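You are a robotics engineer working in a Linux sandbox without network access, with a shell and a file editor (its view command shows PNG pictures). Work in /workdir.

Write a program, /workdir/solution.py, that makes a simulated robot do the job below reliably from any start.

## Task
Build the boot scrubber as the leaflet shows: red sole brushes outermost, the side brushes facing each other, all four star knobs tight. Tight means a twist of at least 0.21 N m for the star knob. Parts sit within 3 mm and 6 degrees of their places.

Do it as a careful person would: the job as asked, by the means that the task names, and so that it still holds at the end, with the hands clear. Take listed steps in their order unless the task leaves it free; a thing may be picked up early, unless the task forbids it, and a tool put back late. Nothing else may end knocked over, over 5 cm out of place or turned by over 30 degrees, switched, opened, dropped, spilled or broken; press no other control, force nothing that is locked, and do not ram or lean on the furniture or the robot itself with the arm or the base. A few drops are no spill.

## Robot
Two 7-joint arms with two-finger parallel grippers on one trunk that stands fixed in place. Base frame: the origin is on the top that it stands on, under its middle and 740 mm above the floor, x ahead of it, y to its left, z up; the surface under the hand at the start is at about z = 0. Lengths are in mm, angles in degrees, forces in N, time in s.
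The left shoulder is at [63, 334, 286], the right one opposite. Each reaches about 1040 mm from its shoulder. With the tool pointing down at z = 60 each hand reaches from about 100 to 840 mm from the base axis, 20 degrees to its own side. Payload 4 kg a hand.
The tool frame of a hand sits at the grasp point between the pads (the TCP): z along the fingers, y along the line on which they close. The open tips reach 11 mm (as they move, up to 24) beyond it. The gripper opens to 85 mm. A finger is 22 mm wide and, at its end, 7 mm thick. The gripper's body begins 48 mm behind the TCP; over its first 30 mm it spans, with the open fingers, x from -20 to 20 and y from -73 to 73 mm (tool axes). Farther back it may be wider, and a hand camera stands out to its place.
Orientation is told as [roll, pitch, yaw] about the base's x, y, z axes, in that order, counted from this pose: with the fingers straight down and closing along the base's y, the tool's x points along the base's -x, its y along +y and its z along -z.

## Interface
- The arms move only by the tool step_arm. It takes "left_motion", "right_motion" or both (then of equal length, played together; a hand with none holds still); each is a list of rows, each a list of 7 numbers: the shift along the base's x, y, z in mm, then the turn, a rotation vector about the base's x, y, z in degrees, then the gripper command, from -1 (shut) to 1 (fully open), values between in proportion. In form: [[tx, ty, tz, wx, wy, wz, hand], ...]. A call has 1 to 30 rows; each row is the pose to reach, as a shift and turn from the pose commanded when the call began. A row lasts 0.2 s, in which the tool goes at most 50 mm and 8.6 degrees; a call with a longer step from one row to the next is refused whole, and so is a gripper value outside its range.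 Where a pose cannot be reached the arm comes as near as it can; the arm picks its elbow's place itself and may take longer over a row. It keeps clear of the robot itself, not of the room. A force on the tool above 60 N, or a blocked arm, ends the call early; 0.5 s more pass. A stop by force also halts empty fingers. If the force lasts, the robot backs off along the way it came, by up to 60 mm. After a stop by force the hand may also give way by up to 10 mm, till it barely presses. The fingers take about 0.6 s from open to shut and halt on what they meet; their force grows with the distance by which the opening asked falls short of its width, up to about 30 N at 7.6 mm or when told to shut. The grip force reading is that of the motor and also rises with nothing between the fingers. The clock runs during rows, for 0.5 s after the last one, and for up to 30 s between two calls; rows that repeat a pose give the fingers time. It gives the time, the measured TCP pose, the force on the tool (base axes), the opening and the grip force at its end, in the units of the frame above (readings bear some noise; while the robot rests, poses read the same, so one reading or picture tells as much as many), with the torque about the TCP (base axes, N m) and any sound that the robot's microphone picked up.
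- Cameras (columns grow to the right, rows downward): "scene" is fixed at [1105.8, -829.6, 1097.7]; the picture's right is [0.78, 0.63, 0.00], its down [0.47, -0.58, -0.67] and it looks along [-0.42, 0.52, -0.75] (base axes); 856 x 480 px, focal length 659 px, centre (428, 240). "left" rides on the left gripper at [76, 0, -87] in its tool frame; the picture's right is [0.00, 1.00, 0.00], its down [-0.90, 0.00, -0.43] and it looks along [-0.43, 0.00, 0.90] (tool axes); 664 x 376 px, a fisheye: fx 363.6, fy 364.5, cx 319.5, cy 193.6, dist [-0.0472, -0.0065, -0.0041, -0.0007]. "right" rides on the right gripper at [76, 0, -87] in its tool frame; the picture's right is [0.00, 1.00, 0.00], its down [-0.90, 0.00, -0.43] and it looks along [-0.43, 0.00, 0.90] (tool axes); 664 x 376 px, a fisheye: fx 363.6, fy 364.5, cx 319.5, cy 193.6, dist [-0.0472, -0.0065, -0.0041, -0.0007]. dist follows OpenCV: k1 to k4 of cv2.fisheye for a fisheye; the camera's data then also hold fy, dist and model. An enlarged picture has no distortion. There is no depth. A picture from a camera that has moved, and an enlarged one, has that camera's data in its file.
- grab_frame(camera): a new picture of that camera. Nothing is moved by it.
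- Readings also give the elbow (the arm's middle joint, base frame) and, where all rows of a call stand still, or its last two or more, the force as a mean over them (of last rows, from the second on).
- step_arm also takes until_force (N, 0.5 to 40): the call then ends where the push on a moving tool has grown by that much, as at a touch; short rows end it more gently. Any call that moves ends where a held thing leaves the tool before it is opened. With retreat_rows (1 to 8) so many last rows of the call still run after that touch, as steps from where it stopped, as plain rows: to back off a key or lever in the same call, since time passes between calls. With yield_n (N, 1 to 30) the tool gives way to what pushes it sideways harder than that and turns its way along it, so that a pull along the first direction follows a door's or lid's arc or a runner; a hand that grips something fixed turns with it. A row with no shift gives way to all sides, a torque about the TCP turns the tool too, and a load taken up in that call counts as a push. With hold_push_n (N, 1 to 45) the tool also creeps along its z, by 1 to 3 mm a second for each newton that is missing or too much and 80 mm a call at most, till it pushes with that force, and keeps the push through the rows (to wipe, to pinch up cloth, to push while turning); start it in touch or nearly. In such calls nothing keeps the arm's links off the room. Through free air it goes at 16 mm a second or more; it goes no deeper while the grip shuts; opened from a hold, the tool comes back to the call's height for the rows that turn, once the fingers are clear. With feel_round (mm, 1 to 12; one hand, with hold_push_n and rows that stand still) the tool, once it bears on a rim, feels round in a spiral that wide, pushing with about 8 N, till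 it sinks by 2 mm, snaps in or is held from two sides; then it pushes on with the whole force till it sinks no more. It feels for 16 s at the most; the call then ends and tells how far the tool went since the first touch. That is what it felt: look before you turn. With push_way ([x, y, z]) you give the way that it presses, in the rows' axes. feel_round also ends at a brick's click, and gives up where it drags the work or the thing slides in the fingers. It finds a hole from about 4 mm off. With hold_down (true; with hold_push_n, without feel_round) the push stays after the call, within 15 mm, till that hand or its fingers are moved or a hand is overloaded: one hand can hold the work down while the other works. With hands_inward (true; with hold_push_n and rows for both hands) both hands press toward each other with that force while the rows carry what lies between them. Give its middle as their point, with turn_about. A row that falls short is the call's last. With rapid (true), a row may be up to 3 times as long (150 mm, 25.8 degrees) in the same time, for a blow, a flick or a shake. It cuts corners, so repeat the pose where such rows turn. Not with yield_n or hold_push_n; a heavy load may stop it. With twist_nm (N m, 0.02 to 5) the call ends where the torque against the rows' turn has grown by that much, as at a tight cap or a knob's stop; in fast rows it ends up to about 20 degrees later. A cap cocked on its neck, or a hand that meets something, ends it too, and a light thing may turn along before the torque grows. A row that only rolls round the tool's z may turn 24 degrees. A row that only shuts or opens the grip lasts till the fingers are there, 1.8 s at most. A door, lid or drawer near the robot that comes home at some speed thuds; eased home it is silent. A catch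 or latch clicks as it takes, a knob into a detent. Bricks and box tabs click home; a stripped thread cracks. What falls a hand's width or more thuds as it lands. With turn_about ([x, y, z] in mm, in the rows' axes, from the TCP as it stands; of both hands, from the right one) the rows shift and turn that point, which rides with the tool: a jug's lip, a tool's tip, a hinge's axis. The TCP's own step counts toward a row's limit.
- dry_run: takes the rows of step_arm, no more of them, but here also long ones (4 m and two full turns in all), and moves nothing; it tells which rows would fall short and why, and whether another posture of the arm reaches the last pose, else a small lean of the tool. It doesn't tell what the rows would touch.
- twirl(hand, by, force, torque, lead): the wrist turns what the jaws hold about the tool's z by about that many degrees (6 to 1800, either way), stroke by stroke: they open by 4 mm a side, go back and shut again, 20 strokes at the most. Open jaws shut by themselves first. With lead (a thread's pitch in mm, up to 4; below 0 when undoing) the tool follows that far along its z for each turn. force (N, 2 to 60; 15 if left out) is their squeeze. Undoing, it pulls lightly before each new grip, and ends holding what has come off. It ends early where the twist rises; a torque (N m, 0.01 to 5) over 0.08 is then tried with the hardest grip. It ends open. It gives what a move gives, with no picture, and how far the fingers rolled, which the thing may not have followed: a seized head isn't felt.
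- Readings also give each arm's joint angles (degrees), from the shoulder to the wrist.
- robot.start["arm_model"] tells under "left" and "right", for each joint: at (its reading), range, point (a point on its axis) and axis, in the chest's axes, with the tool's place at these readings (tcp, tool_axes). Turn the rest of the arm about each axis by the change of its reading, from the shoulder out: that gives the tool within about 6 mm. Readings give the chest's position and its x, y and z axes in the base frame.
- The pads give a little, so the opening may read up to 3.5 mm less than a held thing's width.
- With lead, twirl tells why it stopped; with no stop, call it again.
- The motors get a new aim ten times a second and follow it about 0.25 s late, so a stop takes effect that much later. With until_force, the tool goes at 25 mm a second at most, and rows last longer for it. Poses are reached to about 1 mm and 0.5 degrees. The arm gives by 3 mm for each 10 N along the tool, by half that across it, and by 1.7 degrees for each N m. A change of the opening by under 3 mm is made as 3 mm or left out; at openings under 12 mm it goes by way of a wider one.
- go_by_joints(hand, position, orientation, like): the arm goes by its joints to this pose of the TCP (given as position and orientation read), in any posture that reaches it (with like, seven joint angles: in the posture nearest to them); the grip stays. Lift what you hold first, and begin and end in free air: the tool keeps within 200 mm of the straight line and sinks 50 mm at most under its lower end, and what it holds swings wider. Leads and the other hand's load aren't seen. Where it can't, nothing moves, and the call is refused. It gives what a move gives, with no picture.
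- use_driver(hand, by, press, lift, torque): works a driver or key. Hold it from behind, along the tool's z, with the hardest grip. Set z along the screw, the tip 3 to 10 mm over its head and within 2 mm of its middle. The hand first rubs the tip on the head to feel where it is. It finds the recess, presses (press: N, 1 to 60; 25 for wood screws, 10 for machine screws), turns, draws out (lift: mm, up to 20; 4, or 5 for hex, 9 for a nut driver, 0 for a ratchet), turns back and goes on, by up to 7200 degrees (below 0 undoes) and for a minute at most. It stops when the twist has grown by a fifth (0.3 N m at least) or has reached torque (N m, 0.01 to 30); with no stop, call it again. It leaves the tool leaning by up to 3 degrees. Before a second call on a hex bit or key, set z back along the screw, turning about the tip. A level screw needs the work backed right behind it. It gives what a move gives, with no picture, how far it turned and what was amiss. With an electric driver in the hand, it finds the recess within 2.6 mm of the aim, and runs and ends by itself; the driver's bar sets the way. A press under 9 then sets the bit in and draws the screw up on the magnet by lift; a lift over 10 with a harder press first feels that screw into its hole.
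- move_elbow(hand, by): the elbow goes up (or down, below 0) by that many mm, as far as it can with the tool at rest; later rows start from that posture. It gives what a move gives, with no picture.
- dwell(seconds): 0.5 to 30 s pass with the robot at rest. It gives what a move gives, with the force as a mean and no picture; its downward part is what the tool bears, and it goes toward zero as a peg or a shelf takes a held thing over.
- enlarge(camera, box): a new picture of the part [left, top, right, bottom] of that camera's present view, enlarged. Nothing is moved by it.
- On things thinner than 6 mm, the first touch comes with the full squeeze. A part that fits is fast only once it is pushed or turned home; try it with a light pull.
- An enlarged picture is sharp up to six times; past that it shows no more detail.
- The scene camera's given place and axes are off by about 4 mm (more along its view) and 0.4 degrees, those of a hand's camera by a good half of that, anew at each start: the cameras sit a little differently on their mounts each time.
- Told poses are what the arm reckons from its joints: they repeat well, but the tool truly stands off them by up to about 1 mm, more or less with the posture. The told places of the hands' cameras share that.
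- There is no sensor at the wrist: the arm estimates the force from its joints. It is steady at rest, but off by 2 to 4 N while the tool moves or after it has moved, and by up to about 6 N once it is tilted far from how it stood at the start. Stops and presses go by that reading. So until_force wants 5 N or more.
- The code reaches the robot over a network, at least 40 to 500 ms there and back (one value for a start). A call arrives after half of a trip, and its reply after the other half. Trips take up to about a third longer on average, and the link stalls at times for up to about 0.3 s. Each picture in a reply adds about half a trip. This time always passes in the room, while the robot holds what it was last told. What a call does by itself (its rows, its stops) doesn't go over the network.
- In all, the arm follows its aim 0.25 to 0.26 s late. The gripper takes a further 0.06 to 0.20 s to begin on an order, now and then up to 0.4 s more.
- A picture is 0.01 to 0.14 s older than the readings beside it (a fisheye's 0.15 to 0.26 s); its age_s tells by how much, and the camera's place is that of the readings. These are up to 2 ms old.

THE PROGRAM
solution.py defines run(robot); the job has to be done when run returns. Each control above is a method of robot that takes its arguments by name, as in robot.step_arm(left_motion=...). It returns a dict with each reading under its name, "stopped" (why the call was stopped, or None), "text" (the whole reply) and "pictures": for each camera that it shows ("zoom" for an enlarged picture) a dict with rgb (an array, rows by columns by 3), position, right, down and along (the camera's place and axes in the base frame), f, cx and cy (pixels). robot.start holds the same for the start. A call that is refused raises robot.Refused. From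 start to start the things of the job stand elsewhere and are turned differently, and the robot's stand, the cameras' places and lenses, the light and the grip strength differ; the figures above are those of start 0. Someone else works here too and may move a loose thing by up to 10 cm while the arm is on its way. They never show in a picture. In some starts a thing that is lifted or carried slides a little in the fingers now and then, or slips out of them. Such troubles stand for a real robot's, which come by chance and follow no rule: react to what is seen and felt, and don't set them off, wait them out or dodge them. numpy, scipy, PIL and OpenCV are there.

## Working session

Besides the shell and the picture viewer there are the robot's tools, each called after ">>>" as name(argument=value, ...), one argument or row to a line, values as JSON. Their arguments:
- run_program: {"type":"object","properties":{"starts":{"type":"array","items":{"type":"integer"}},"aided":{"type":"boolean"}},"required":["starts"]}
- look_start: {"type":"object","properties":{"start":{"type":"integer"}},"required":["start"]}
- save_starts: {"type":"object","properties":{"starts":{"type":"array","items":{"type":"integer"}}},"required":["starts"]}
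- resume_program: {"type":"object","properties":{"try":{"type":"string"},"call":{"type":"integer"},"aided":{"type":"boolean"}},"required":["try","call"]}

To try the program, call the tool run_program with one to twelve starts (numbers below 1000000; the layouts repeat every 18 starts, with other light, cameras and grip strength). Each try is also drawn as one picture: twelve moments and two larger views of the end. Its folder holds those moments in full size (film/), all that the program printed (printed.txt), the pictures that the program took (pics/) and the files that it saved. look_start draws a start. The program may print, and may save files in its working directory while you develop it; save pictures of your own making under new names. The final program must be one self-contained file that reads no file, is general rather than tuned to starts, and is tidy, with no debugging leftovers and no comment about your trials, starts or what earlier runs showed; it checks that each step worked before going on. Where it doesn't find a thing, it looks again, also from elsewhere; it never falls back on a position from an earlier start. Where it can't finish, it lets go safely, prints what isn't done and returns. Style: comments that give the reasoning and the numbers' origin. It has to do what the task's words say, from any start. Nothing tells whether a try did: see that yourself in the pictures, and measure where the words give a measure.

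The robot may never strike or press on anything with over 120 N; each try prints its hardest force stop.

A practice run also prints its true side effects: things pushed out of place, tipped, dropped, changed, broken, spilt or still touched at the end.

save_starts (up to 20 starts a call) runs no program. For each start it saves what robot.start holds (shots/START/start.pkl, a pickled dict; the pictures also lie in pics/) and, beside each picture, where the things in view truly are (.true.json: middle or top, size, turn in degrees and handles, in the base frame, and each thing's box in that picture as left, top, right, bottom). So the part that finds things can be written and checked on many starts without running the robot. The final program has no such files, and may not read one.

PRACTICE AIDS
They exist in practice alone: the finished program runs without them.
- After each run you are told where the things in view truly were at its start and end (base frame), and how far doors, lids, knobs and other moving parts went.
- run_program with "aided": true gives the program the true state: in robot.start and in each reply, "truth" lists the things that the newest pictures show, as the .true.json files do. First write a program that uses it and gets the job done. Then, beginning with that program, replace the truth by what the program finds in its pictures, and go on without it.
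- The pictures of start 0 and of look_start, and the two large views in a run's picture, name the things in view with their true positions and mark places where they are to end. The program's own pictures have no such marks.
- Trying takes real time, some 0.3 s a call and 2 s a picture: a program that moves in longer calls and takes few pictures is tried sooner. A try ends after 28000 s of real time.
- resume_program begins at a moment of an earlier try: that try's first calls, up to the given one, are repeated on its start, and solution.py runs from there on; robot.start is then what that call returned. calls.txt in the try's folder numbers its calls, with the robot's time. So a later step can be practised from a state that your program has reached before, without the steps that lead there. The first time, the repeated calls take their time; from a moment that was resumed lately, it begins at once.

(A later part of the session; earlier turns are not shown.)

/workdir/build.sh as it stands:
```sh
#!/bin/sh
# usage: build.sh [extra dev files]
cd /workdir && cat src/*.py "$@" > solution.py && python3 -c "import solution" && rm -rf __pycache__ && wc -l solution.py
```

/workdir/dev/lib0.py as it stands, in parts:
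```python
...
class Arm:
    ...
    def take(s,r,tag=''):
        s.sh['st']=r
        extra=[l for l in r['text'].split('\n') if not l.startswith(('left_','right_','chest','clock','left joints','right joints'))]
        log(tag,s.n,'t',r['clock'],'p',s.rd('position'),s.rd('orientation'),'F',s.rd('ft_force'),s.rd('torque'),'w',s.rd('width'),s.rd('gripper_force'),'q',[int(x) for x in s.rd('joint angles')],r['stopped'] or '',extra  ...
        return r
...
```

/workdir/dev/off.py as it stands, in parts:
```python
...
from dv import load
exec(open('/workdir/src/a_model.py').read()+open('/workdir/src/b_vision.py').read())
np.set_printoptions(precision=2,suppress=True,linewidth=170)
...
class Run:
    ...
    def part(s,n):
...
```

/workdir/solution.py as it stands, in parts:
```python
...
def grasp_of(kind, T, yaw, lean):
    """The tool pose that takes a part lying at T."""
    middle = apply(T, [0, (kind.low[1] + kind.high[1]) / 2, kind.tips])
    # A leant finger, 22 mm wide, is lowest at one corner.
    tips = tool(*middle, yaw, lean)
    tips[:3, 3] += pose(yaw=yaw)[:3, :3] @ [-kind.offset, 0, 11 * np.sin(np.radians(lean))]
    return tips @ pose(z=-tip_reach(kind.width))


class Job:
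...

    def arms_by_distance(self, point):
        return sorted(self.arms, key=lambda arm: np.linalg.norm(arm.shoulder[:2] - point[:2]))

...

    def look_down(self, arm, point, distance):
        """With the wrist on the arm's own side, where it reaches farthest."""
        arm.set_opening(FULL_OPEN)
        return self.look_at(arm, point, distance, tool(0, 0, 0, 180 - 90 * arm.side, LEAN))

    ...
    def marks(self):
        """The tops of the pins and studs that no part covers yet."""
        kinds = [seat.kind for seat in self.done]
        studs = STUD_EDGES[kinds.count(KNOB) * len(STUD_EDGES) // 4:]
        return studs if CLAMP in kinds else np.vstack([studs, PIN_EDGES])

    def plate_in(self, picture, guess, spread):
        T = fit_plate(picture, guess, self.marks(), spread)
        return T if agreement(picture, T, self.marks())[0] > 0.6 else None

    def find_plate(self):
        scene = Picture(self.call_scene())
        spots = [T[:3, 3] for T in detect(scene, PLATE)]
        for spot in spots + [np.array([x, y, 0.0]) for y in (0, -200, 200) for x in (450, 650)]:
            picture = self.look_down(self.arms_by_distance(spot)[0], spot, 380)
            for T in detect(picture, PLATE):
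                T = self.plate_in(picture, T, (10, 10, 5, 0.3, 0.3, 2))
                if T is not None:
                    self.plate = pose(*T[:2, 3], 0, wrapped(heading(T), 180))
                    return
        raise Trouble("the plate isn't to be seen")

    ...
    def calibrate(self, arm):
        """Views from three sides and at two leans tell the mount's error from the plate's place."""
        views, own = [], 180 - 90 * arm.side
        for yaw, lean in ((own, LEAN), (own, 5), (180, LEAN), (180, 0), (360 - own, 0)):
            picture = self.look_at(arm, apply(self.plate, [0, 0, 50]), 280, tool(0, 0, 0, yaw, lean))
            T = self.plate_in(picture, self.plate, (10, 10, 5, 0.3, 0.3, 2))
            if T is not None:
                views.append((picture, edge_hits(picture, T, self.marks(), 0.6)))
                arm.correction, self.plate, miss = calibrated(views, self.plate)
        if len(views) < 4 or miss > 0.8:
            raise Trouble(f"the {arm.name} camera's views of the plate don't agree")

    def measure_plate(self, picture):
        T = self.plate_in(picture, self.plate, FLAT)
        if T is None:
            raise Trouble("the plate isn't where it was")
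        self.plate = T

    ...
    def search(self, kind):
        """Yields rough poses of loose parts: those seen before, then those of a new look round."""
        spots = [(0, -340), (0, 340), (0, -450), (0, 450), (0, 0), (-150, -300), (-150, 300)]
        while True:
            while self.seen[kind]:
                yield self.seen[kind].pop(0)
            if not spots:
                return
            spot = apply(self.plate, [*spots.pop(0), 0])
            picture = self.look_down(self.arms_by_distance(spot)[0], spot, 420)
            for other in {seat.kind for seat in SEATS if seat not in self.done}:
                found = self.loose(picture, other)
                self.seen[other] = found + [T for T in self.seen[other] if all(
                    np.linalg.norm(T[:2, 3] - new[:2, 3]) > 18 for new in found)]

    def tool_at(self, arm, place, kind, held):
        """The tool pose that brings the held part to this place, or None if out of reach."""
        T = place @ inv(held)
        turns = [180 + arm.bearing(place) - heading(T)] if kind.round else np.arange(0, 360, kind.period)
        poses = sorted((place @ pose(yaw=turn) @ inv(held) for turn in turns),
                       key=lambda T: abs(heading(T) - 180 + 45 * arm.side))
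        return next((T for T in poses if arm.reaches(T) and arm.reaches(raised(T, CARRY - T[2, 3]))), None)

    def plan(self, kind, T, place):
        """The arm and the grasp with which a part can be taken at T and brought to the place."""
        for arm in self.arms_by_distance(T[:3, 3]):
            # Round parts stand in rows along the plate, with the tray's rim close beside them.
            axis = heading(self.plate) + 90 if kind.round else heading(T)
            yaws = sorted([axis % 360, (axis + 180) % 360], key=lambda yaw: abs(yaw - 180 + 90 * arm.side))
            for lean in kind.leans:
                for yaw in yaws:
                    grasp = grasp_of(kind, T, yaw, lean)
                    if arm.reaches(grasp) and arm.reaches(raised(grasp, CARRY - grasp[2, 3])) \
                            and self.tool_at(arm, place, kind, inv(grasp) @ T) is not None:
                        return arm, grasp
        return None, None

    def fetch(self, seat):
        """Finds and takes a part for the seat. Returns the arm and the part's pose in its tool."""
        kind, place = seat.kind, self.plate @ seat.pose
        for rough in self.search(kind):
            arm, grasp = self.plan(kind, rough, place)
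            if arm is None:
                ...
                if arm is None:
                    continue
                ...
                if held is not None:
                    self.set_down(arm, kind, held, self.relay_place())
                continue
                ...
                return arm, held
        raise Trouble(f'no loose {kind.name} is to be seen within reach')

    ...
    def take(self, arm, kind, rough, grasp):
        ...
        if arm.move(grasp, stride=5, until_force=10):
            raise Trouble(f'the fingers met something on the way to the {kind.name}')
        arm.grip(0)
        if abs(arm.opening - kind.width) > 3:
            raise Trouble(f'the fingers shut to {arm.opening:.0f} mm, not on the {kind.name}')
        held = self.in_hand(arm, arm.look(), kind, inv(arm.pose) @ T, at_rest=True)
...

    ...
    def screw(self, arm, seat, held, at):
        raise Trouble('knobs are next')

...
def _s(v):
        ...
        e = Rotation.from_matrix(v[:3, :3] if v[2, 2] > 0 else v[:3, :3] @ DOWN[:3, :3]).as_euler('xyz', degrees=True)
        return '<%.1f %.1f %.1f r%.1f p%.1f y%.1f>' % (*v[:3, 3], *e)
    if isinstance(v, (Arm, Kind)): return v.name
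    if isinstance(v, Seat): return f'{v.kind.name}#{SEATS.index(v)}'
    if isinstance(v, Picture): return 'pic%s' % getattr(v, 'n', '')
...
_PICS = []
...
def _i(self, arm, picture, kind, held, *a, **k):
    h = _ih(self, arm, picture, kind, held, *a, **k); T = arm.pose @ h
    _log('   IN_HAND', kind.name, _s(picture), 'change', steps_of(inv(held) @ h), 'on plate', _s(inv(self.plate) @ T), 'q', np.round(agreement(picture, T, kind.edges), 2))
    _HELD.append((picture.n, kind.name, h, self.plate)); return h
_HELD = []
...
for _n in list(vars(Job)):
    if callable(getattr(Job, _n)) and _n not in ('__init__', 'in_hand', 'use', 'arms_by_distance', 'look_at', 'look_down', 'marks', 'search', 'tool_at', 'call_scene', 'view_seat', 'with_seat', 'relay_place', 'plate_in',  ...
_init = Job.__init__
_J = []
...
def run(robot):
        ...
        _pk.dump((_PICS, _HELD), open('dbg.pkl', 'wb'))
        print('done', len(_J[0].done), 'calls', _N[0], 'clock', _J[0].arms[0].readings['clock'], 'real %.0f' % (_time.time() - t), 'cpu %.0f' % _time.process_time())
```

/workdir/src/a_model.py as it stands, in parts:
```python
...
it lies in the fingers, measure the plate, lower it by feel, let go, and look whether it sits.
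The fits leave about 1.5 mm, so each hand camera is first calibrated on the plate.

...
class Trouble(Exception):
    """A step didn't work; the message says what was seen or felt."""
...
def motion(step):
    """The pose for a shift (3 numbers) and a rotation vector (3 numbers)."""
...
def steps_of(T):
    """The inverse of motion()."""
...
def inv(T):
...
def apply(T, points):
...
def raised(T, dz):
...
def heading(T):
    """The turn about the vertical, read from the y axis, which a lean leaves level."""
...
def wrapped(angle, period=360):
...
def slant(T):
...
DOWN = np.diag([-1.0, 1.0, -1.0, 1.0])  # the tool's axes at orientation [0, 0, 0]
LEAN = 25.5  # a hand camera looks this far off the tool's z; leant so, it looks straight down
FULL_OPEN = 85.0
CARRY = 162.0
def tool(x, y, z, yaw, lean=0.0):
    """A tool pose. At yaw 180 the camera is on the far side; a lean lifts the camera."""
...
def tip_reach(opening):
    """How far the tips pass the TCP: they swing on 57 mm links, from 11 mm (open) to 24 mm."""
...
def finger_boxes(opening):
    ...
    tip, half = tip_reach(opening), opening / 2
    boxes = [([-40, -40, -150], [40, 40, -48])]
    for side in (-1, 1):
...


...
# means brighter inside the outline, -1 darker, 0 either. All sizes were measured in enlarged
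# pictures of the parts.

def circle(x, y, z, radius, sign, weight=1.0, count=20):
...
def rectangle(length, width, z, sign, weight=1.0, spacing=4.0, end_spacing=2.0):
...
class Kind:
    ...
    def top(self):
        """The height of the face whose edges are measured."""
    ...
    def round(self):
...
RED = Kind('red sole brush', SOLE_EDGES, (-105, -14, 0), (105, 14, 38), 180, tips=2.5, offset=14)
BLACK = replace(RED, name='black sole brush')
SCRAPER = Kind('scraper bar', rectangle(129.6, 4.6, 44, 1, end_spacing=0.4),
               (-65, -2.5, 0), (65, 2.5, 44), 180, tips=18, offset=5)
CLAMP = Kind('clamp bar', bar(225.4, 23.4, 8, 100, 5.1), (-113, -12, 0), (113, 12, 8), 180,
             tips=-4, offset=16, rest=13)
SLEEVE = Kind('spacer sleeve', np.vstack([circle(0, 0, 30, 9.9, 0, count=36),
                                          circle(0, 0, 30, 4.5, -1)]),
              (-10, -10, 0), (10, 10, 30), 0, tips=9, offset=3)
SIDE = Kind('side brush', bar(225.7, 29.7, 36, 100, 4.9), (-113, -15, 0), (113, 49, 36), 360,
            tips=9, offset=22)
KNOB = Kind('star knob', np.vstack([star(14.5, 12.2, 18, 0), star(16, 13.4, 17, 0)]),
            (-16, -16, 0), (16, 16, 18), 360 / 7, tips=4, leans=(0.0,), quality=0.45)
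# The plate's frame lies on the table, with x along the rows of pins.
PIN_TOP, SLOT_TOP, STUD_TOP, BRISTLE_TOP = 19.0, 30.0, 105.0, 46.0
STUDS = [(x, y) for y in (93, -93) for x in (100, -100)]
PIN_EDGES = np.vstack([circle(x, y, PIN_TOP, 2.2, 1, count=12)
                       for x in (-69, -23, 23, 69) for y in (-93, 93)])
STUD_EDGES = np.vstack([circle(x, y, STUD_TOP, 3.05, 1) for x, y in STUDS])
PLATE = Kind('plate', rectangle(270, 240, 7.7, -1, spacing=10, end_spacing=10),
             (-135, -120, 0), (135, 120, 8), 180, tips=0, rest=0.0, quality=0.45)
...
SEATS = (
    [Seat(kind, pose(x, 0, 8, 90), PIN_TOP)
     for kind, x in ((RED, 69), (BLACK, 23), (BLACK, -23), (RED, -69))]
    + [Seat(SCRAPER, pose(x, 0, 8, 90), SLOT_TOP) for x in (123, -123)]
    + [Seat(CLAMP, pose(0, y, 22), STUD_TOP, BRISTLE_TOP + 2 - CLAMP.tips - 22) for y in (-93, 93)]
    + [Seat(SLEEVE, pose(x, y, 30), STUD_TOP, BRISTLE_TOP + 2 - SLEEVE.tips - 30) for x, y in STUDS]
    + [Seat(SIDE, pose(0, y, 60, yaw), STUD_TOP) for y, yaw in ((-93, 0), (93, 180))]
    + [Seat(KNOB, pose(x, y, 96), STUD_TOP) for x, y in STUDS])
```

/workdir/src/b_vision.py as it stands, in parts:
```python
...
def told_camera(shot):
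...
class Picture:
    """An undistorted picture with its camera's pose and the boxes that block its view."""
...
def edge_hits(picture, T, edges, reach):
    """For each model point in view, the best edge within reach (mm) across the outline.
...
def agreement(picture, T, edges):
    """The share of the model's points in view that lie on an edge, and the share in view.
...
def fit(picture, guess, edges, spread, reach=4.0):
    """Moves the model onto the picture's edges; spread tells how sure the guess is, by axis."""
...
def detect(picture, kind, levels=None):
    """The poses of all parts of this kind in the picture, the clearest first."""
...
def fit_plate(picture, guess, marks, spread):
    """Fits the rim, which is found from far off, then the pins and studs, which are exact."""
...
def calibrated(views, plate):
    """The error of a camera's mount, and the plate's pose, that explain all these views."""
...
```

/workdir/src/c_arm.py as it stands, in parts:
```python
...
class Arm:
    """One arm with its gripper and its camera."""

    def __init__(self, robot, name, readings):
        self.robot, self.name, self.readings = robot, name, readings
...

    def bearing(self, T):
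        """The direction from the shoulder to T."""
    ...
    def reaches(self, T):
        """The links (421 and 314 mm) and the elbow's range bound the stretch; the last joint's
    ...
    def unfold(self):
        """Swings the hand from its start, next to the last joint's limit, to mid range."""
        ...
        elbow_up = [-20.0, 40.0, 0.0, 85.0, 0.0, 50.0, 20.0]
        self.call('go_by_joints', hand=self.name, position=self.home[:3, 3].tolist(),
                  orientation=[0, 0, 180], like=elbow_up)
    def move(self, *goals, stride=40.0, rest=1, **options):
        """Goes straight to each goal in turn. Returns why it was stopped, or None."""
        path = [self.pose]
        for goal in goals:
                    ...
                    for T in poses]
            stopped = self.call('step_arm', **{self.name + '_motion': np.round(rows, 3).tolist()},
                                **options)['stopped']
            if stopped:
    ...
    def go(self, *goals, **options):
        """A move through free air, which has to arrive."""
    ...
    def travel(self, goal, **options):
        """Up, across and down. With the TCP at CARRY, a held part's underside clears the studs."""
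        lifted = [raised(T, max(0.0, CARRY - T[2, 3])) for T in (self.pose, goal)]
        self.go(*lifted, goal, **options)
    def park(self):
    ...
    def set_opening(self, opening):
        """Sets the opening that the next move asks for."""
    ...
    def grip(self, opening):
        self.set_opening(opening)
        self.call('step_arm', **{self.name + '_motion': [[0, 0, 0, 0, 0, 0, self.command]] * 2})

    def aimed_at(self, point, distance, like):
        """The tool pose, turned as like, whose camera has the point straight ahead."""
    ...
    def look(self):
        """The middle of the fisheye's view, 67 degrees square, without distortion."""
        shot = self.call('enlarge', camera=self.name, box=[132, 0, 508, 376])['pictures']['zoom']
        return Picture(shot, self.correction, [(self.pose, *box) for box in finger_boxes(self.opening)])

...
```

```bash
cd /workdir && python3 - <<'E'
import re
p='src/a_model.py';s=open(p).read()
s=s.replace("boxes = [([-40, -40, -150], [40, 40, -48])]","boxes = [([-21, -40, -150], [21, 40, -48])]")
s=s.replace("rectangle(129.6, 4.6, 44, 1, end_spacing=0.4)","rectangle(128.6, 4.2, 44, 1, end_spacing=0.4)")
s=s.replace("= 19.0, 30.0, 105.0, 46.0","= 19.0, 30.0, 105.0, 47.0")
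s=s.replace("pose(x, 0, 8, 90), PIN_TOP","pose(x, 0, 9, 90), PIN_TOP").replace("pose(x, 0, 8, 90), SLOT_TOP","pose(x, 0, 9, 90), SLOT_TOP")
s=s.replace("pose(0, y, 22), STUD_TOP, BRISTLE_TOP + 2 - CLAMP.tips - 22","pose(0, y, 23), STUD_TOP, BRISTLE_TOP + 2 - CLAMP.tips - 23")
s=s.replace("pose(x, y, 30), STUD_TOP, BRISTLE_TOP + 2 - SLEEVE.tips - 30","pose(x, y, 31), STUD_TOP, BRISTLE_TOP + 2 - SLEEVE.tips - 31")
s=s.replace("pose(0, y, 60, yaw)","pose(0, y, 61, yaw)").replace("pose(x, y, 96), STUD_TOP","pose(x, y, 97), STUD_TOP")
s=s.replace("""PIN_EDGES = np.vstack([circle(x, y, PIN_TOP, 2.2, 1, count=12)
                       for x in (-69, -23, 23, 69) for y in (-93, 93)])""","""PIN_EDGES = np.vstack([circle(x, y, PIN_TOP, 2.2, 1, count=12)
                       for x in (69, 23, -23, -69) for y in (-93, 93)])""")
open(p,'w').write(s)

p='src/c_arm.py';s=open(p).read()
a=s.index("    def __init__");b=s.index("    def bearing")
s=s[:a]+'''    def __init__(self, robot, name):
        self.robot, self.name = robot, name
        self.side = 1 if name == 'left' else -1
        self.shoulder = np.array([60.0, 330.0 * self.side, 286.0])
        self.home = tool(420, 470 * self.side, 300, 180)
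        self.read(robot.start)
        self.aim = self.pose  # the commanded pose, from which a call's rows count
        self.mount = inv(self.pose) @ told_camera(robot.start['pictures'][name])
        self.correction = np.eye(4)  # from the camera's told pose to its true one
        self.command = 1.0

    def read(self, reply):
        roll, pitch, yaw = reply[self.name + '_orientation']
        self.pose = pose(*reply[self.name + '_position'], yaw, pitch, roll) @ DOWN
        self.opening = reply[self.name + '_width']

    def call(self, control, aim=None, **arguments):
        """Runs a control that moves the arm and that should leave it commanded to aim."""
        try:
            reply = getattr(self.robot, control)(**arguments)
        except self.robot.Refused as refusal:
            raise Trouble(f'{control} was refused: {refusal}')
        self.read(reply)
        # No reading tells the commanded pose. The tool ends some 0.3 mm off it by chance, so a
        # small difference is believed only in part.
        off = np.full(6, np.inf) if aim is None or reply['stopped'] else steps_of(inv(aim) @ self.pose)
        self.aim = self.pose if np.abs(off).max() > 1.5 else aim @ motion(0.3 * off)
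        return reply

'''+s[b:]
s=s.replace("self.call('go_by_joints', hand","self.call('go_by_joints', self.home, hand")
s=s.replace("path = [self.pose]","path = [self.aim]")
s=s.replace("""self.call('step_arm', **{self.name + '_motion': np.round(rows, 3).tolist()},
                                **options)['stopped']""","""self.call('step_arm', poses[-1], **options,
                                **{self.name + '_motion': np.round(rows, 3).tolist()})['stopped']""")
s=s.replace("for T in (self.pose, goal)]","for T in (self.aim, goal)]")
s=s.replace("""        self.call('step_arm', **{self.name + '_motion': [[0, 0, 0, 0, 0, 0, self.command]] * 2})""","""        self.move(rest=2)""")
s=s.replace("""        shot = self.call('enlarge', camera=self.name, box=[132, 0, 508, 376])['pictures']['zoom']
""","""        shot = self.robot.enlarge(camera=self.name, box=[132, 0, 508, 376])['pictures']['zoom']
        self.pose = told_camera(shot) @ inv(self.mount)  # the arm creeps a little after a move
""")
open(p,'w').write(s)
E
cat > src/d_job.py <<'E'


# ---------------------------------------------------------------------------------- the job

KINDS = (RED, BLACK, SCRAPER, CLAMP, SLEEVE, SIDE, KNOB)
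FLAT = (5, 5, 0.01, 0.01, 0.01, 1)  # how sure a pose is (see fit), for a thing at a known height
LEVELS = (0.0, 5.0, 9.0, 13.0, 97.0)  # table, tray, plate, the tray's rails, a side brush's top
NUDGES = ((0, 0), (1, 0), (-1, 0), (0, 1), (0, -1))  # along and across a part that doesn't go in


def grasp_of(kind, T, yaw, lean):
    """The tool pose that takes a part lying at T."""
    middle = apply(T, [0, (kind.low[1] + kind.high[1]) / 2, kind.tips])
    # A leant finger, 22 mm wide, is lowest at one corner.
    tips = tool(*middle, yaw, lean)
    tips[:3, 3] += pose(yaw=yaw)[:3, :3] @ [-kind.offset, 0, 11 * np.sin(np.radians(lean))]
    return tips @ pose(z=-tip_reach(kind.width))


@dataclass
class Load:
    """A part in the fingers."""
    arm: Arm
    kind: Kind
    origin: np.ndarray  # where it was taken
    first: np.ndarray   # its pose in the tool as it was taken
    held: np.ndarray    # its pose in the tool as last seen

    @property
    def pose(self):
        return self.arm.pose @ self.held


class Job:
    def __init__(self, robot):
        self.robot = robot
        self.arms = [Arm(robot, name) for name in ('right', 'left')]
        self.plate = None
        self.load = None
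        self.done = []
        self.seen = {kind: [] for kind in KINDS}  # loose parts, as last seen

    def arms_by_distance(self, point):
        return sorted(self.arms, key=lambda arm: np.linalg.norm(arm.shoulder[:2] - point[:2]))

    def look_at(self, arm, point, distance, like):
        for other in self.arms:
            if other is not arm:
                other.park()
        arm.travel(arm.aimed_at(point, distance, like), rest=2)
        return arm.look()

    def look_down(self, point, distance):
        """With the nearer arm, its wrist on its own side, where it reaches farthest."""
        arm = self.arms_by_distance(point)[0]
        arm.set_opening(FULL_OPEN)
        return self.look_at(arm, point, distance, tool(0, 0, 0, 180 - 90 * arm.side, LEAN))

    # ------------------------------------------------------------------------------ the plate

    def marks(self):
        """The tops of the pins and studs that no part covers yet."""
        kinds = [seat.kind for seat in self.done]
        return np.vstack([STUD_EDGES[kinds.count(KNOB) * len(STUD_EDGES) // 4:],
                          PIN_EDGES[len(kinds) * len(PIN_EDGES) // 4:]])

    def plate_in(self, picture, guess, spread):
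        T = fit_plate(picture, guess, self.marks(), spread)
        return T if agreement(picture, T, self.marks())[0] > 0.6 else None

    def find_plate(self):
        scene = Picture(self.robot.grab_frame(camera='scene')['pictures']['scene'])
        spots = [T[:3, 3] for T in detect(scene, PLATE)]
        for spot in spots + [np.array([x, y, 0.0]) for y in (0, -200, 200) for x in (450, 650)]:
            picture = self.look_down(spot, 380)
            for T in detect(picture, PLATE):
                T = self.plate_in(picture, T, (10, 10, 5, 0.3, 0.3, 2))
                if T is not None:
                    self.plate = pose(*T[:2, 3], 0, wrapped(heading(T), 180))
                    return
        raise Trouble("the plate isn't to be seen")

    def calibrate(self, arm):
        """Views from three sides and at two leans tell the mount's error from the plate's place."""
        views, own = [], 180 - 90 * arm.side
        for yaw, lean in ((own, LEAN), (own, 5), (180, LEAN), (180, 0), (360 - own, 0)):
            picture = self.look_at(arm, apply(self.plate, [0, 0, 50]), 280, tool(0, 0, 0, yaw, lean))
            T = self.plate_in(picture, self.plate, (10, 10, 5, 0.3, 0.3, 2))
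            if T is not None:
                views.append((picture, edge_hits(picture, T, self.marks(), 0.6)))
                arm.correction, self.plate, miss = calibrated(views, self.plate)
        if len(views) < 4 or miss > 0.8:
            raise Trouble(f"the {arm.name} camera's views of the plate don't agree")

    def measure_plate(self, picture):
        T = self.plate_in(picture, self.plate, FLAT)
        if T is None:
            raise Trouble("the plate isn't where it was")
        self.plate = T

    # ------------------------------------------------------------------------------ loose parts

    def loose(self, picture, kind):
        mounted = [apply(self.plate, seat.pose[:3, 3]) for seat in self.done if seat.kind is kind]
        return [T for T in detect(picture, kind)
                if all(np.linalg.norm(T[:2, 3] - point[:2]) > 12 for point in mounted)]

    def search(self, kind):
        """Yields rough poses of loose parts: those seen before, then those of a new look round."""
        spots = [(0, -340), (0, 340), (0, -450), (0, 450), (0, 0), (-150, -300), (-150, 300)]
        while True:
            while self.seen[kind]:
                yield self.seen[kind].pop(0)
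            if not spots:
                return
            picture = self.look_down(apply(self.plate, [*spots.pop(0), 0]), 420)
            for other in {seat.kind for seat in SEATS if seat not in self.done}:
                found = self.loose(picture, other)
                self.seen[other] = found + [T for T in self.seen[other] if all(
                    np.linalg.norm(T[:2, 3] - new[:2, 3]) > 18 for new in found)]

    def tool_at(self, arm, place, kind, held):
        """The tool pose that brings the held part to this place, or None if out of reach."""
        T = place @ inv(held)
        turns = [180 + arm.bearing(place) - heading(T)] if kind.round else np.arange(0, 360, kind.period)
        poses = sorted((place @ pose(yaw=turn) @ inv(held) for turn in turns),
                       key=lambda T: abs(heading(T) - 180 + 45 * arm.side))
        return next((T for T in poses if arm.reaches(T) and arm.reaches(raised(T, CARRY - T[2, 3]))), None)

    def plan(self, kind, T, place):
        """The arm and the grasp with which a part can be taken at T and brought to the place."""
        for arm in self.arms_by_distance(T[:3, 3]):
            # Round parts stand in rows along the plate, with the tray's rim close beside them.
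            axis = heading(self.plate) + 90 if kind.round else heading(T)
            yaws = sorted([axis % 360, (axis + 180) % 360], key=lambda yaw: abs(yaw - 180 + 90 * arm.side))
            for lean in kind.leans:
                for yaw in yaws:
                    grasp = grasp_of(kind, T, yaw, lean)
                    if arm.reaches(grasp) and arm.reaches(raised(grasp, CARRY - grasp[2, 3])) \
                            and self.tool_at(arm, place, kind, inv(grasp) @ T) is not None:
                        return arm, grasp
        return None, None

    def fetch(self, seat):
        """Finds and takes a part for the seat."""
        kind = seat.kind
        for rough in self.search(kind):
            # What the near arm can't bring to its seat, it hands on by way of a side brush's top.
            relay = self.plate @ pose(0, -93, 97)
            for place in [self.plate @ seat.pose] + [relay] * (kind is KNOB):
                arm, grasp = self.plan(kind, rough, place)
                if arm is not None:
                    break
            if arm is not None and self.take(arm, kind, rough, grasp):
                if place is not relay:
                    return
                self.watch()
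                self.set_down(relay)
        raise Trouble(f'no loose {kind.name} is to be seen within reach')

    def take(self, arm, kind, rough, grasp):
        """Measures the part from close by and grips it. Returns False if it isn't there now."""
        arm.set_opening(FULL_OPEN)
        picture = self.look_at(arm, apply(rough, [0, 0, kind.top]), 170 if kind.round else 230, grasp)
        found = detect(picture, kind, [rough[2, 3]])
        T = min(found, key=lambda T: np.linalg.norm(T[:2, 3] - rough[:2, 3]), default=None)
        if T is None or np.linalg.norm(T[:2, 3] - rough[:2, 3]) > 15:
            self.seen[kind] = self.loose(picture, kind) + self.seen[kind]
            return False
        level = min(LEVELS, key=lambda z: abs(z - T[2, 3]) - 3 * (z == kind.rest))
        T = fit(picture, pose(*T[:2, 3], level, heading(T)), kind.edges, FLAT, 2.0)
        yaw = heading(grasp) + (0 if kind.round else wrapped(heading(T) - heading(grasp), 180))
        grasp = grasp_of(kind, T, yaw, slant(grasp))
        arm.set_opening(kind.width + 17)
        arm.go(raised(grasp, kind.high[2] + 15), rest=2)
        if arm.move(grasp, stride=5, until_force=10):
            raise Trouble(f'the fingers met something on the way to the {kind.name}')
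        arm.grip(0)
        picture = arm.look()
        if abs(arm.opening - kind.width) > 3:
            raise Trouble(f'the fingers shut to {arm.opening:.0f} mm, not on the {kind.name}')
        # The pads have drawn the part to their middle, but it still stands on its level.
        T = fit(picture, T, kind.edges, (4, 4, 0.01, 0.01, 0.01, 10 if kind is KNOB else 1), 3.0)
        self.load = Load(arm, kind, T, inv(arm.pose) @ T, inv(arm.pose) @ T)
        arm.go(raised(arm.aim, 30), stride=10, rest=0)
        return True

    def watch(self, picture=None):
        """Measures how the load lies in the fingers; the pads leave it free in their plane only."""
        load = self.load
        arm, kind = load.arm, load.kind
        if abs(arm.opening - kind.width) > 3:
            raise Trouble(f'the {kind.name} has slipped from the fingers')
        picture = picture or arm.look()
        # The scraper's narrow top tells nothing of its depth, but any slide moves its end.
        depth = 0.01 if kind is SCRAPER else 4
        spread = (4, 4 if kind.round else 1, depth, 0.01, 0.01 if kind.round else depth, 3)
        fits = [fit(picture, load.pose @ pose(z=-drop), kind.edges, spread, 3.0)
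                for drop in ((0,) if kind is SCRAPER else (0, 6, 12))]
        quality = [agreement(picture, T, kind.edges)[0] for T in fits]
        best = int(np.argmax(np.array(quality) + 0.1 * (np.arange(len(fits)) == 0)))
        if quality[best] < 0.6 * kind.quality:
            raise Trouble(f"the {kind.name} isn't to be seen as it was taken")
        load.held = inv(arm.pose) @ fits[best]
        slide = steps_of(inv(load.first) @ load.held)
        limit = 0.7 if kind is SCRAPER else 2.0 if kind.round else 8.0
        if np.abs(slide[[0, 2, 4]]).max() > limit:
            raise Trouble(f'the {kind.name} has slid in the fingers')

    def set_down(self, place):
        """Lowers the load by feel, as it may hang lower than known, and lets go."""
        arm, kind = self.load.arm, self.load.kind
        goal = self.tool_at(arm, place, kind, self.load.held) if kind.round else None
        goal = place @ inv(self.load.held) if goal is None else goal
        arm.travel(raised(goal, 45), rest=2)
        arm.move(raised(goal, -4), stride=4, until_force=10)
        self.seen[kind].insert(0, place)
        self.let_go()

    def let_go(self):
        arm, kind = self.load.arm, self.load.kind
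        arm.grip(kind.width + 7)
        self.load = None
        arm.go(raised(arm.aim, max(20.0, CARRY - arm.aim[2, 3])), stride=20, rest=0)

    # ------------------------------------------------------------------------------ mounting

    def mount(self, seat, attempt):
        load = self.load
        arm, kind = load.arm, load.kind

        def at(z, nudge=(0, 0)):
            place = self.plate @ seat.pose @ pose(*nudge, z - seat.pose[2, 3])
            T = self.tool_at(arm, place, kind, load.held)
            if T is None:
                raise Trouble(f"the {kind.name}'s seat is out of reach")
            return T

        like = at(seat.pose[2, 3])
        if kind.round:
            picture = self.look_at(arm, apply(self.plate, [*seat.pose[:2, 3], STUD_TOP]), 190, like)
        else:  # from behind the middle, to see the pins or studs past the load
            picture = self.look_at(arm, self.plate[:3, 3] - 30 * pose(yaw=heading(like))[:3, 0], 300, like)
        self.watch(picture)
        self.measure_plate(picture)
        arm.travel(at(seat.entry + 18), rest=2)
        self.watch()
        for nudge in NUDGES:
            arm.go(at(seat.entry + 3, nudge), stride=4, rest=2)
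            if kind is KNOB:
                return self.screw(seat, at)
            stopped = arm.move(at(seat.entry - 7, nudge), stride=2, until_force=10)
            self.watch()
            if not stopped and load.pose[2, 3] < seat.entry - 4:
                break
            arm.go(raised(arm.aim, 10), stride=4, rest=0)
        else:
            raise Trouble(f"the {kind.name} doesn't go in")
        lowest = seat.pose[2, 3] + seat.release
        arm.move(at(lowest, nudge), stride=4, until_force=12)
        self.watch()
        if load.pose[2, 3] > lowest + 4:
            raise Trouble(f'the {kind.name} sticks on the way down')
        self.let_go()

    def screw(self, seat, at):
        raise Trouble('knobs are next')

    def sits(self, seat):
        """Whether the part is seen in its seat."""
        kind, place = seat.kind, self.plate @ seat.pose
        arm = self.arms_by_distance(place[:3, 3])[0]
        picture = self.look_down(apply(place, [0, 0, kind.top]), 230)
        T = fit(picture, place, kind.edges, (3, 3, 5, 0.01, 0.01, 10 if kind is KNOB else 2), 3.0)
        return steps_of(inv(place) @ T), agreement(picture, T, kind.edges)

    def recover(self):
        """Frees the hands: a part still held goes back to where it was, to be taken afresh."""
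        load = self.load
        if load and load.arm.opening > 2:
            load.arm.go(raised(load.arm.aim, max(0.0, CARRY - load.arm.aim[2, 3])), stride=10, rest=0)
            place = load.origin
            if load.kind.round and place[2, 3] < 50:  # beside its peg, on the tray's floor
                place = pose(*-50 * np.sign(apply(inv(self.plate), place[:3, 3])[1]) * self.plate[:2, 1]) @ place
            self.set_down(place)
        self.load = None
        for arm in self.arms:
            if arm.aim[2, 3] < CARRY - 5:
                arm.grip(arm.opening + 6)
                arm.go(raised(arm.aim, CARRY - arm.aim[2, 3]), stride=20, rest=0)

    def install(self, seat):
        for attempt in range(6):
            try:
                self.recover()
                self.fetch(seat)
                self.mount(seat, attempt)
                self.sits(seat)
                return
            except Trouble as trouble:
                print(f'Trying again: {trouble}.')
                if seat.kind is KNOB: raise
        raise Trouble(f"the {seat.kind.name} couldn't be fitted")

    def build(self):
        for arm in self.arms:
            arm.unfold()
        self.find_plate()
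        for arm in self.arms:
            self.calibrate(arm)
        for seat in SEATS:
            self.install(seat)
            self.done.append(seat)


def run(robot):
    job = Job(robot)
    try:
        job.build()
    except Trouble as trouble:
        print(trouble)
E
cat > dev/debug.py <<'E'


# ======== development only ========
import time as _time, traceback as _tb, pickle as _pk, inspect as _in_
np.set_printoptions(precision=2, suppress=True, linewidth=200)
_N = [0]; _CLOCK = [0]; _PICS = []; _HELD = []; _J = []; _STATES = {}; _ALL = []
def _log(*a):
    with open('log.txt', 'a') as f: print(*a, file=f)
def _s(v):
    if isinstance(v, np.ndarray) and v.shape == (4, 4):
        e = Rotation.from_matrix(v[:3, :3] if v[2, 2] > 0 else v[:3, :3] @ DOWN[:3, :3]).as_euler('xyz', degrees=True)
        return '<%.1f %.1f %.1f r%.1f p%.1f y%.1f>' % (*v[:3, 3], *e)
    if isinstance(v, (Arm, Kind)): return v.name
    if isinstance(v, Seat): return f'{v.kind.name}#{SEATS.index(v)}'
    if isinstance(v, Picture): return 'pic%s' % getattr(v, 'n', '')
    if isinstance(v, (list, tuple)): return '[' + ' '.join(_s(x) for x in v) + ']'
    if isinstance(v, float): return '%.2f' % v
    if isinstance(v, np.ndarray) and v.size > 12: return '..'
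    if callable(v): return '-'
    return str(v)
class _Robot:
    def __init__(s, r): s._r = r; s.start = r.start; s.Refused = r.Refused
    def __getattr__(s, name):
        f = getattr(s._r, name)
        def g(**k):
            try: r = f(**k)
            except s.Refused as e: _log('      REFUSED', name, e); raise
            _N[0] += 1
            if 'clock' in r: _CLOCK[0] = r['clock']
            return r
        return g
_call = Arm.call
def _c(self, control, aim=None, **k):
    r = _call(self, control, aim, **k)
    g = lambda n: r[self.name + '_' + n]
    extra = [l for l in r['text'].split('\n') if l and not l.startswith(('left_', 'right_', 'chest', 'clock', 'left joints', 'right joints'))]
    err = ''
    if aim is not None: d = steps_of(inv(aim) @ self.pose); err = 'err %s' % (aim[:3, :3] @ d[:3]).round(1)
    _log('     ', _N[0], control[:5], self.name[0], 't', r['clock'], _s(self.pose), err, 'F', g('ft_force'), g('torque'), 'w', g('width'), 'q7', int(g('joint angles')[6]),
         {a: b for a, b in k.items() if 'motion' not in a and a != 'hand'} or '', extra or '')
    return r
Arm.call = _c
_look = Arm.look
def _l(self):
    p = _look(self); p.n = _N[0]; _PICS.append((p.n, self.name, self.correction, self.pose, self.opening)); _LAST[:] = [p]; return p
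_LAST = []
Arm.look = _l
_watch = Job.watch
def _w(self, *a, **k):
    load = self.load
    try: return _watch(self, *a, **k)
    except Trouble as e: _log('  !! watch', e); raise
    finally:
        p = _LAST[0]; T = load.pose
        _log('   HELD', load.kind.name, _s(p), 'slide', steps_of(inv(load.first) @ load.held).round(1), 'on plate', _s(inv(self.plate) @ T), 'q', np.round(agreement(p, T, load.kind.edges), 2), 'w', load.arm.opening)
        _HELD.append((p.n, load.kind.name, load.held, self.plate))
Job.watch = _w
def _state(j):
    return dict(plate=j.plate, corr=[a.correction for a in j.arms], mount=[a.mount for a in j.arms], command=[a.command for a in j.arms],
                seen={k.name: v[:] for k, v in j.seen.items()}, done=len(j.done))
def _wrap(name):
    f = getattr(Job, name)
    def w(self, *a, **k):
        if name == 'install': _STATES[_N[0]] = _state(self)
        if name in ('fetch', 'mount', 'calibrate', 'install', 'set_down'): _log('>>', name, _s(a), 'call', _N[0])
        try: r = f(self, *a, **k)
        except Trouble as e:
            if not hasattr(e, 'told'): e.told = 1; _log('  !!', name, e)
            raise
        if name not in ('fetch', 'mount', 'install', 'recover', 'set_down') and not (name == 'loose' and not r):
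            _log('  ', name, _s(a), '->', _s(r), 'pic%s' % _LAST[0].n if _LAST else '', 'plate ' + _s(self.plate) if 'plate' in name else '', 'corr %s' % steps_of(a[0].correction) if name == 'calibrate' else '', 'T ' + _s(self.load.origin) if name == 'take' and self.load else '')
        return r
    setattr(Job, name, w)
for _n, _f in list(vars(Job).items()):
    if _in_.isfunction(_f) and not _in_.isgeneratorfunction(_f) and _n not in ('__init__', 'watch', 'arms_by_distance', 'look_at', 'look_down', 'marks', 'tool_at', 'plate_in', 'let_go', 'plan', 'place_of'): _wrap(_n)
_init = Job.__init__
def _in(self, robot): _init(self, robot); _J.append(self)
Job.__init__ = _in
_run = run
def run(robot):
    t = _time.time()
    try: _run(_Robot(robot))
    except Exception: _log(_tb.format_exc()); print(_tb.format_exc()[-600:])
    finally:
        _pk.dump((_PICS, _HELD, _STATES), open('dbg.pkl', 'wb'))
        print('done', len(_J[0].done), 'calls', _N[0], 'clock', _CLOCK[0], 'real %.0f' % (_time.time() - t), 'cpu %.0f' % _time.process_time())
E
./build.sh dev/debug.py; head -5 runs/006_start3/calls.txt | cut -c1-200; tail -2 runs/006_start3/calls.txt | cut -c1-200
```

```text
989 solution.py
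1 1.5 s step_arm
2 10.8 s go_by_joints
3 13.2 s step_arm
4 22.2 s go_by_joints
5 22.4 s grab_frame
183 313.9 s step_arm
184 314.2 s enlarge
```

>>> run_program(
  starts=[2,3,6,1],
)

```text
start 2: the program ran to its end; ended at 480 s after 284 calls; force stops 0; side effects: scrub bar0 is still touched; picture: runs/007_start2/film.png
truly, at the start (base frame, mm): scrubber plate middle [615.0, -12.0, 53.0], turned 92.0 degrees; red sole brush middle [662.0, -310.0, 24.0], turned 86.0 degrees; black sole brush middle [720.0, -314.0, 24.0], turned 86.0 degrees; black sole brush middle [546.0, -302.0, 24.0], turned 86.0 degrees; red sole brush middle [604.0, -306.0, 24.0], turned 86.0 degrees; scraper bar middle [490.0, -301.0, 27.0], turned 86.0 degrees; clamp bar middle [711.0, 288.0, 17.0], turned 93.0 degrees; side brush middle [581.0, 281.0, 23.0], turned 93.0 degrees; scraper bar middle [450.0, -298.0, 27.0], turned 86.0 degrees; clamp bar middle [657.0, 285.0, 17.0], turned 93.0 degrees; side brush middle [482.0, 275.0, 23.0], turned 93.0 degrees; spacer sleeve middle [702.0, -463.0, 20.0], turned 86.0 degrees; spacer sleeve middle [632.0, -458.0, 20.0], turned 86.0 degrees; spacer sleeve middle [563.0, -454.0, 20.0], turned 86.0 degrees; spacer sleeve middle [493.0, -449.0, 20.0], turned 86.0 degrees; star knob middle [692.0, 446.0, 14.0], turned 93.0 degrees
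truly, at the end (base frame, mm): scrubber plate middle [615.0, -12.0, 53.0], turned 92.0 degrees; red sole brush middle [547.0, -15.0, 28.0], turned 92.0 degrees; black sole brush middle [592.0, -13.0, 28.0], turned 92.0 degrees; black sole brush middle [638.0, -12.0, 28.0], turned 92.0 degrees; red sole brush middle [684.0, -10.0, 28.0], turned 92.0 degrees; scraper bar middle [738.0, -8.0, 31.0], turned 92.0 degrees; clamp bar middle [620.0, -107.0, 113.0], turned -178.0 degrees; side brush middle [581.0, 281.0, 23.0], turned 93.0 degrees; scraper bar middle [492.0, -16.0, 31.0], turned 92.0 degrees; clamp bar middle [657.0, 278.0, 17.0], turned 94.0 degrees; side brush middle [482.0, 275.0, 23.0], turned 93.0 degrees; spacer sleeve middle [702.0, -463.0, 20.0], turned 86.0 degrees; spacer sleeve middle [633.0, -458.0, 20.0], turned 86.0 degrees; spacer sleeve middle [563.0, -454.0, 20.0], turned 86.0 degrees; spacer sleeve middle [493.0, -449.0, 20.0], turned 86.0 degrees; star knob middle [692.0, 446.0, 14.0], turned 93.0 degrees
Trying again: the scraper bar isn't to be seen as it was taken.
Trying again: the left hand ended 6 mm short (None).
Trying again: the left hand ended 6 mm short (None).
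Trying again: the left hand ended 6 mm short (None).
Trying again: the left hand ended 261 mm short (stopped in row 5 (left hand): the held thing left the tool; the commanded pose is now the measured one).
Trying again: the left hand ended 6 mm short (None).
Trying again: the left hand ended 6 mm short (None).
the clamp bar couldn't be fitted
done 6 calls 284 clock 480.3 real 676 cpu 19

start 3: the program ran to its end; ended at 819 s after 424 calls; force stops 0; side effects: scrub sleeve1 is still touched; picture: runs/007_start3/film.png
truly, at the start (base frame, mm): scrubber plate middle [570.0, 40.0, 53.0], turned 91.0 degrees; red sole brush middle [607.0, -259.0, 24.0], turned 89.0 degrees; black sole brush middle [665.0, -260.0, 24.0], turned 89.0 degrees; black sole brush middle [491.0, -257.0, 24.0], turned 89.0 degrees; red sole brush middle [549.0, -258.0, 24.0], turned 89.0 degrees; scraper bar middle [435.0, -259.0, 27.0], turned 89.0 degrees; clamp bar middle [670.0, 336.0, 17.0], turned 91.0 degrees; side brush middle [540.0, 334.0, 23.0], turned 91.0 degrees; scraper bar middle [395.0, -258.0, 27.0], turned 89.0 degrees; clamp bar middle [616.0, 335.0, 17.0], turned 91.0 degrees; side brush middle [440.0, 333.0, 23.0], turned 91.0 degrees; spacer sleeve middle [655.0, -410.0, 20.0], turned 89.0 degrees; spacer sleeve middle [585.0, -409.0, 20.0], turned 89.0 degrees; spacer sleeve middle [515.0, -407.0, 20.0], turned 89.0 degrees; spacer sleeve middle [445.0, -406.0, 20.0], turned 89.0 degrees; star knob middle [657.0, 494.0, 14.0], turned 91.0 degrees
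truly, at the end (base frame, mm): scrubber plate middle [570.0, 40.0, 53.0], turned 91.0 degrees; red sole brush middle [639.0, 41.0, 28.0], turned 91.0 degrees; black sole brush middle [592.0, 40.0, 28.0], turned 91.0 degrees; black sole brush middle [547.0, 40.0, 28.0], turned 90.0 degrees; red sole brush middle [500.0, 40.0, 28.0], turned 91.0 degrees; scraper bar middle [693.0, 41.0, 31.0], turned 91.0 degrees; clamp bar middle [572.0, -53.0, 27.0], turned -180.0 degrees; side brush middle [540.0, 334.0, 23.0], turned 91.0 degrees; scraper bar middle [446.0, 39.0, 31.0], turned 91.0 degrees; clamp bar middle [570.0, 133.0, 27.0], turned -179.0 degrees; side brush middle [440.0, 333.0, 23.0], turned 91.0 degrees; spacer sleeve middle [655.0, -410.0, 20.0], turned 89.0 degrees; spacer sleeve middle [469.0, 132.0, 55.0], turned 134.0 degrees; spacer sleeve middle [668.0, 134.0, 46.0], turned 23.0 degrees; spacer sleeve middle [468.0, -295.0, 14.0], turned 101.0 degrees; star knob middle [657.0, 494.0, 14.0], turned 91.0 degrees
Trying again: the scraper bar isn't to be seen as it was taken.
Trying again: the right hand ended 6 mm short (None).
Trying again: the scraper bar has slid in the fingers.
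Trying again: the scraper bar has slid in the fingers.
Trying again: the spacer sleeve has slid in the fingers.
Trying again: the spacer sleeve has slid in the fingers.
Trying again: the spacer sleeve has slid in the fingers.
Trying again: the spacer sleeve isn't to be seen as it was taken.
Trying again: the spacer sleeve has slid in the fingers.
Trying again: the spacer sleeve has slid in the fingers.
the spacer sleeve couldn't be fitted
done 9 calls 424 clock 818.9 real 1105 cpu 22

start 6: the program ran to its end; ended at 1377 s after 688 calls; force stops 0; side effects: none; picture: runs/007_start6/film.png
truly, at the start (base frame, mm): scrubber plate middle [465.0, -6.0, 53.0], turned 86.0 degrees; red sole brush middle [552.0, -284.0, 24.0], turned 94.0 degrees; black sole brush middle [609.0, -280.0, 24.0], turned 94.0 degrees; black sole brush middle [436.0, -291.0, 24.0], turned 94.0 degrees; red sole brush middle [494.0, -287.0, 24.0], turned 94.0 degrees; scraper bar middle [380.0, -298.0, 27.0], turned 94.0 degrees; clamp bar middle [614.0, 263.0, 17.0], turned 88.0 degrees; side brush middle [484.0, 267.0, 23.0], turned 88.0 degrees; scraper bar middle [340.0, -301.0, 27.0], turned 94.0 degrees; clamp bar middle [560.0, 265.0, 17.0], turned 88.0 degrees; side brush middle [384.0, 270.0, 23.0], turned 88.0 degrees; spacer sleeve middle [612.0, -430.0, 20.0], turned 94.0 degrees; spacer sleeve middle [542.0, -435.0, 20.0], turned 94.0 degrees; spacer sleeve middle [473.0, -439.0, 20.0], turned 94.0 degrees; spacer sleeve middle [403.0, -444.0, 20.0], turned 94.0 degrees; star knob middle [609.0, 421.0, 14.0], turned 88.0 degrees
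truly, at the end (base frame, mm): scrubber plate middle [465.0, -6.0, 53.0], turned 86.0 degrees; red sole brush middle [396.0, 0.0, 28.0], turned 86.0 degrees; black sole brush middle [442.0, -5.0, 28.0], turned 86.0 degrees; black sole brush middle [487.0, -8.0, 28.0], turned 86.0 degrees; red sole brush middle [533.0, -12.0, 28.0], turned 86.0 degrees; scraper bar middle [342.0, 4.0, 31.0], turned 86.0 degrees; clamp bar middle [472.0, 86.0, 27.0], turned 176.0 degrees; side brush middle [484.0, 267.0, 23.0], turned 88.0 degrees; scraper bar middle [587.0, -16.0, 31.0], turned 86.0 degrees; clamp bar middle [457.0, -99.0, 27.0], turned 176.0 degrees; side brush middle [384.0, 270.0, 23.0], turned 88.0 degrees; spacer sleeve middle [605.0, -220.0, 14.0], turned 89.0 degrees; spacer sleeve middle [571.0, 79.0, 46.0], turned 17.0 degrees; spacer sleeve middle [373.0, 94.0, 46.0], turned 171.0 degrees; spacer sleeve middle [558.0, -106.0, 46.0], turned 44.0 degrees; star knob middle [609.0, 421.0, 14.0], turned 88.0 degrees
Trying again: the red sole brush has slipped from the fingers.
Trying again: the scraper bar has slid in the fingers.
Trying again: the clamp bar sticks on the way down.
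Trying again: the spacer sleeve has slid in the fingers.
Trying again: the spacer sleeve isn't to be seen as it was taken.
Trying again: the spacer sleeve isn't to be seen as it was taken.
Trying again: the right hand ended 8 mm short (None).
Trying again: the spacer sleeve isn't to be seen as it was taken.
Trying again: the spacer sleeve isn't to be seen as it was taken.
Trying again: the spacer sleeve has slid in the fingers.
Trying again: the spacer sleeve has slid in the fingers.
Trying again: the spacer sleeve has slid in the fingers.
Trying again: the spacer sleeve isn't to be seen as it was taken.
Trying again: the spacer sleeve isn't to be seen as it was taken.
Trying again: the spacer sleeve has slid in the fingers.
Trying again: the plate isn't where it was.
Trying again: the plate isn't where it was.
Trying again: the plate isn't where it was.
Trying again: the plate isn't where it was.
Trying again: no loose spacer sleeve is to be seen within reach.
Trying again: no loose spacer sleeve is to be seen within reach.
the spacer sleeve couldn't be fitted
done 11 calls 688 clock 1376.4 real 2103 cpu 50

start 1: the program ran to its end; ended at 668 s after 401 calls; force stops 0; side effects: scrub knob1 is still touched; picture: runs/007_start1/film.png
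truly, at the start (base frame, mm): scrubber plate middle [496.0, -4.0, 53.0], turned 92.0 degrees; red sole brush middle [539.0, -279.0, 24.0], turned 89.0 degrees; black sole brush middle [597.0, -280.0, 24.0], turned 89.0 degrees; black sole brush middle [423.0, -278.0, 24.0], turned 89.0 degrees; red sole brush middle [481.0, -279.0, 24.0], turned 89.0 degrees; scraper bar middle [367.0, -280.0, 27.0], turned 89.0 degrees; clamp bar middle [608.0, 260.0, 17.0], turned 90.0 degrees; side brush middle [478.0, 260.0, 23.0], turned 90.0 degrees; scraper bar middle [327.0, -280.0, 27.0], turned 89.0 degrees; clamp bar middle [554.0, 260.0, 17.0], turned 90.0 degrees; side brush middle [378.0, 260.0, 23.0], turned 90.0 degrees; spacer sleeve middle [588.0, -430.0, 20.0], turned 89.0 degrees; spacer sleeve middle [518.0, -429.0, 20.0], turned 89.0 degrees; spacer sleeve middle [448.0, -428.0, 20.0], turned 89.0 degrees; spacer sleeve middle [378.0, -427.0, 20.0], turned 89.0 degrees; star knob middle [598.0, 418.0, 14.0], turned 90.0 degrees
truly, at the end (base frame, mm): scrubber plate middle [496.0, -4.0, 53.0], turned 92.0 degrees; red sole brush middle [427.0, -7.0, 28.0], turned 92.0 degrees; black sole brush middle [519.0, -3.0, 28.0], turned 92.0 degrees; black sole brush middle [473.0, -5.0, 28.0], turned 92.0 degrees; red sole brush middle [565.0, -2.0, 28.0], turned 92.0 degrees; scraper bar middle [619.0, 1.0, 31.0], turned 92.0 degrees; clamp bar middle [494.0, 88.0, 27.0], turned -178.0 degrees; side brush middle [494.0, 71.0, 79.0], turned -178.0 degrees; scraper bar middle [373.0, -8.0, 31.0], turned 92.0 degrees; clamp bar middle [498.0, -97.0, 27.0], turned -179.0 degrees; side brush middle [497.0, -80.0, 79.0], turned 2.0 degrees; spacer sleeve middle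 [592.0, 92.0, 46.0], turned 35.0 degrees; spacer sleeve middle [392.0, 85.0, 46.0], turned 48.0 degrees; spacer sleeve middle [399.0, -101.0, 46.0], turned 31.0 degrees; spacer sleeve middle [599.0, -94.0, 46.0], turned 19.0 degrees; star knob middle [598.0, 418.0, 14.0], turned 90.0 degrees
Trying again: the scraper bar has slid in the fingers.
Trying again: knobs are next.
knobs are next
done 14 calls 401 clock 668.3 real 983 cpu 21
```

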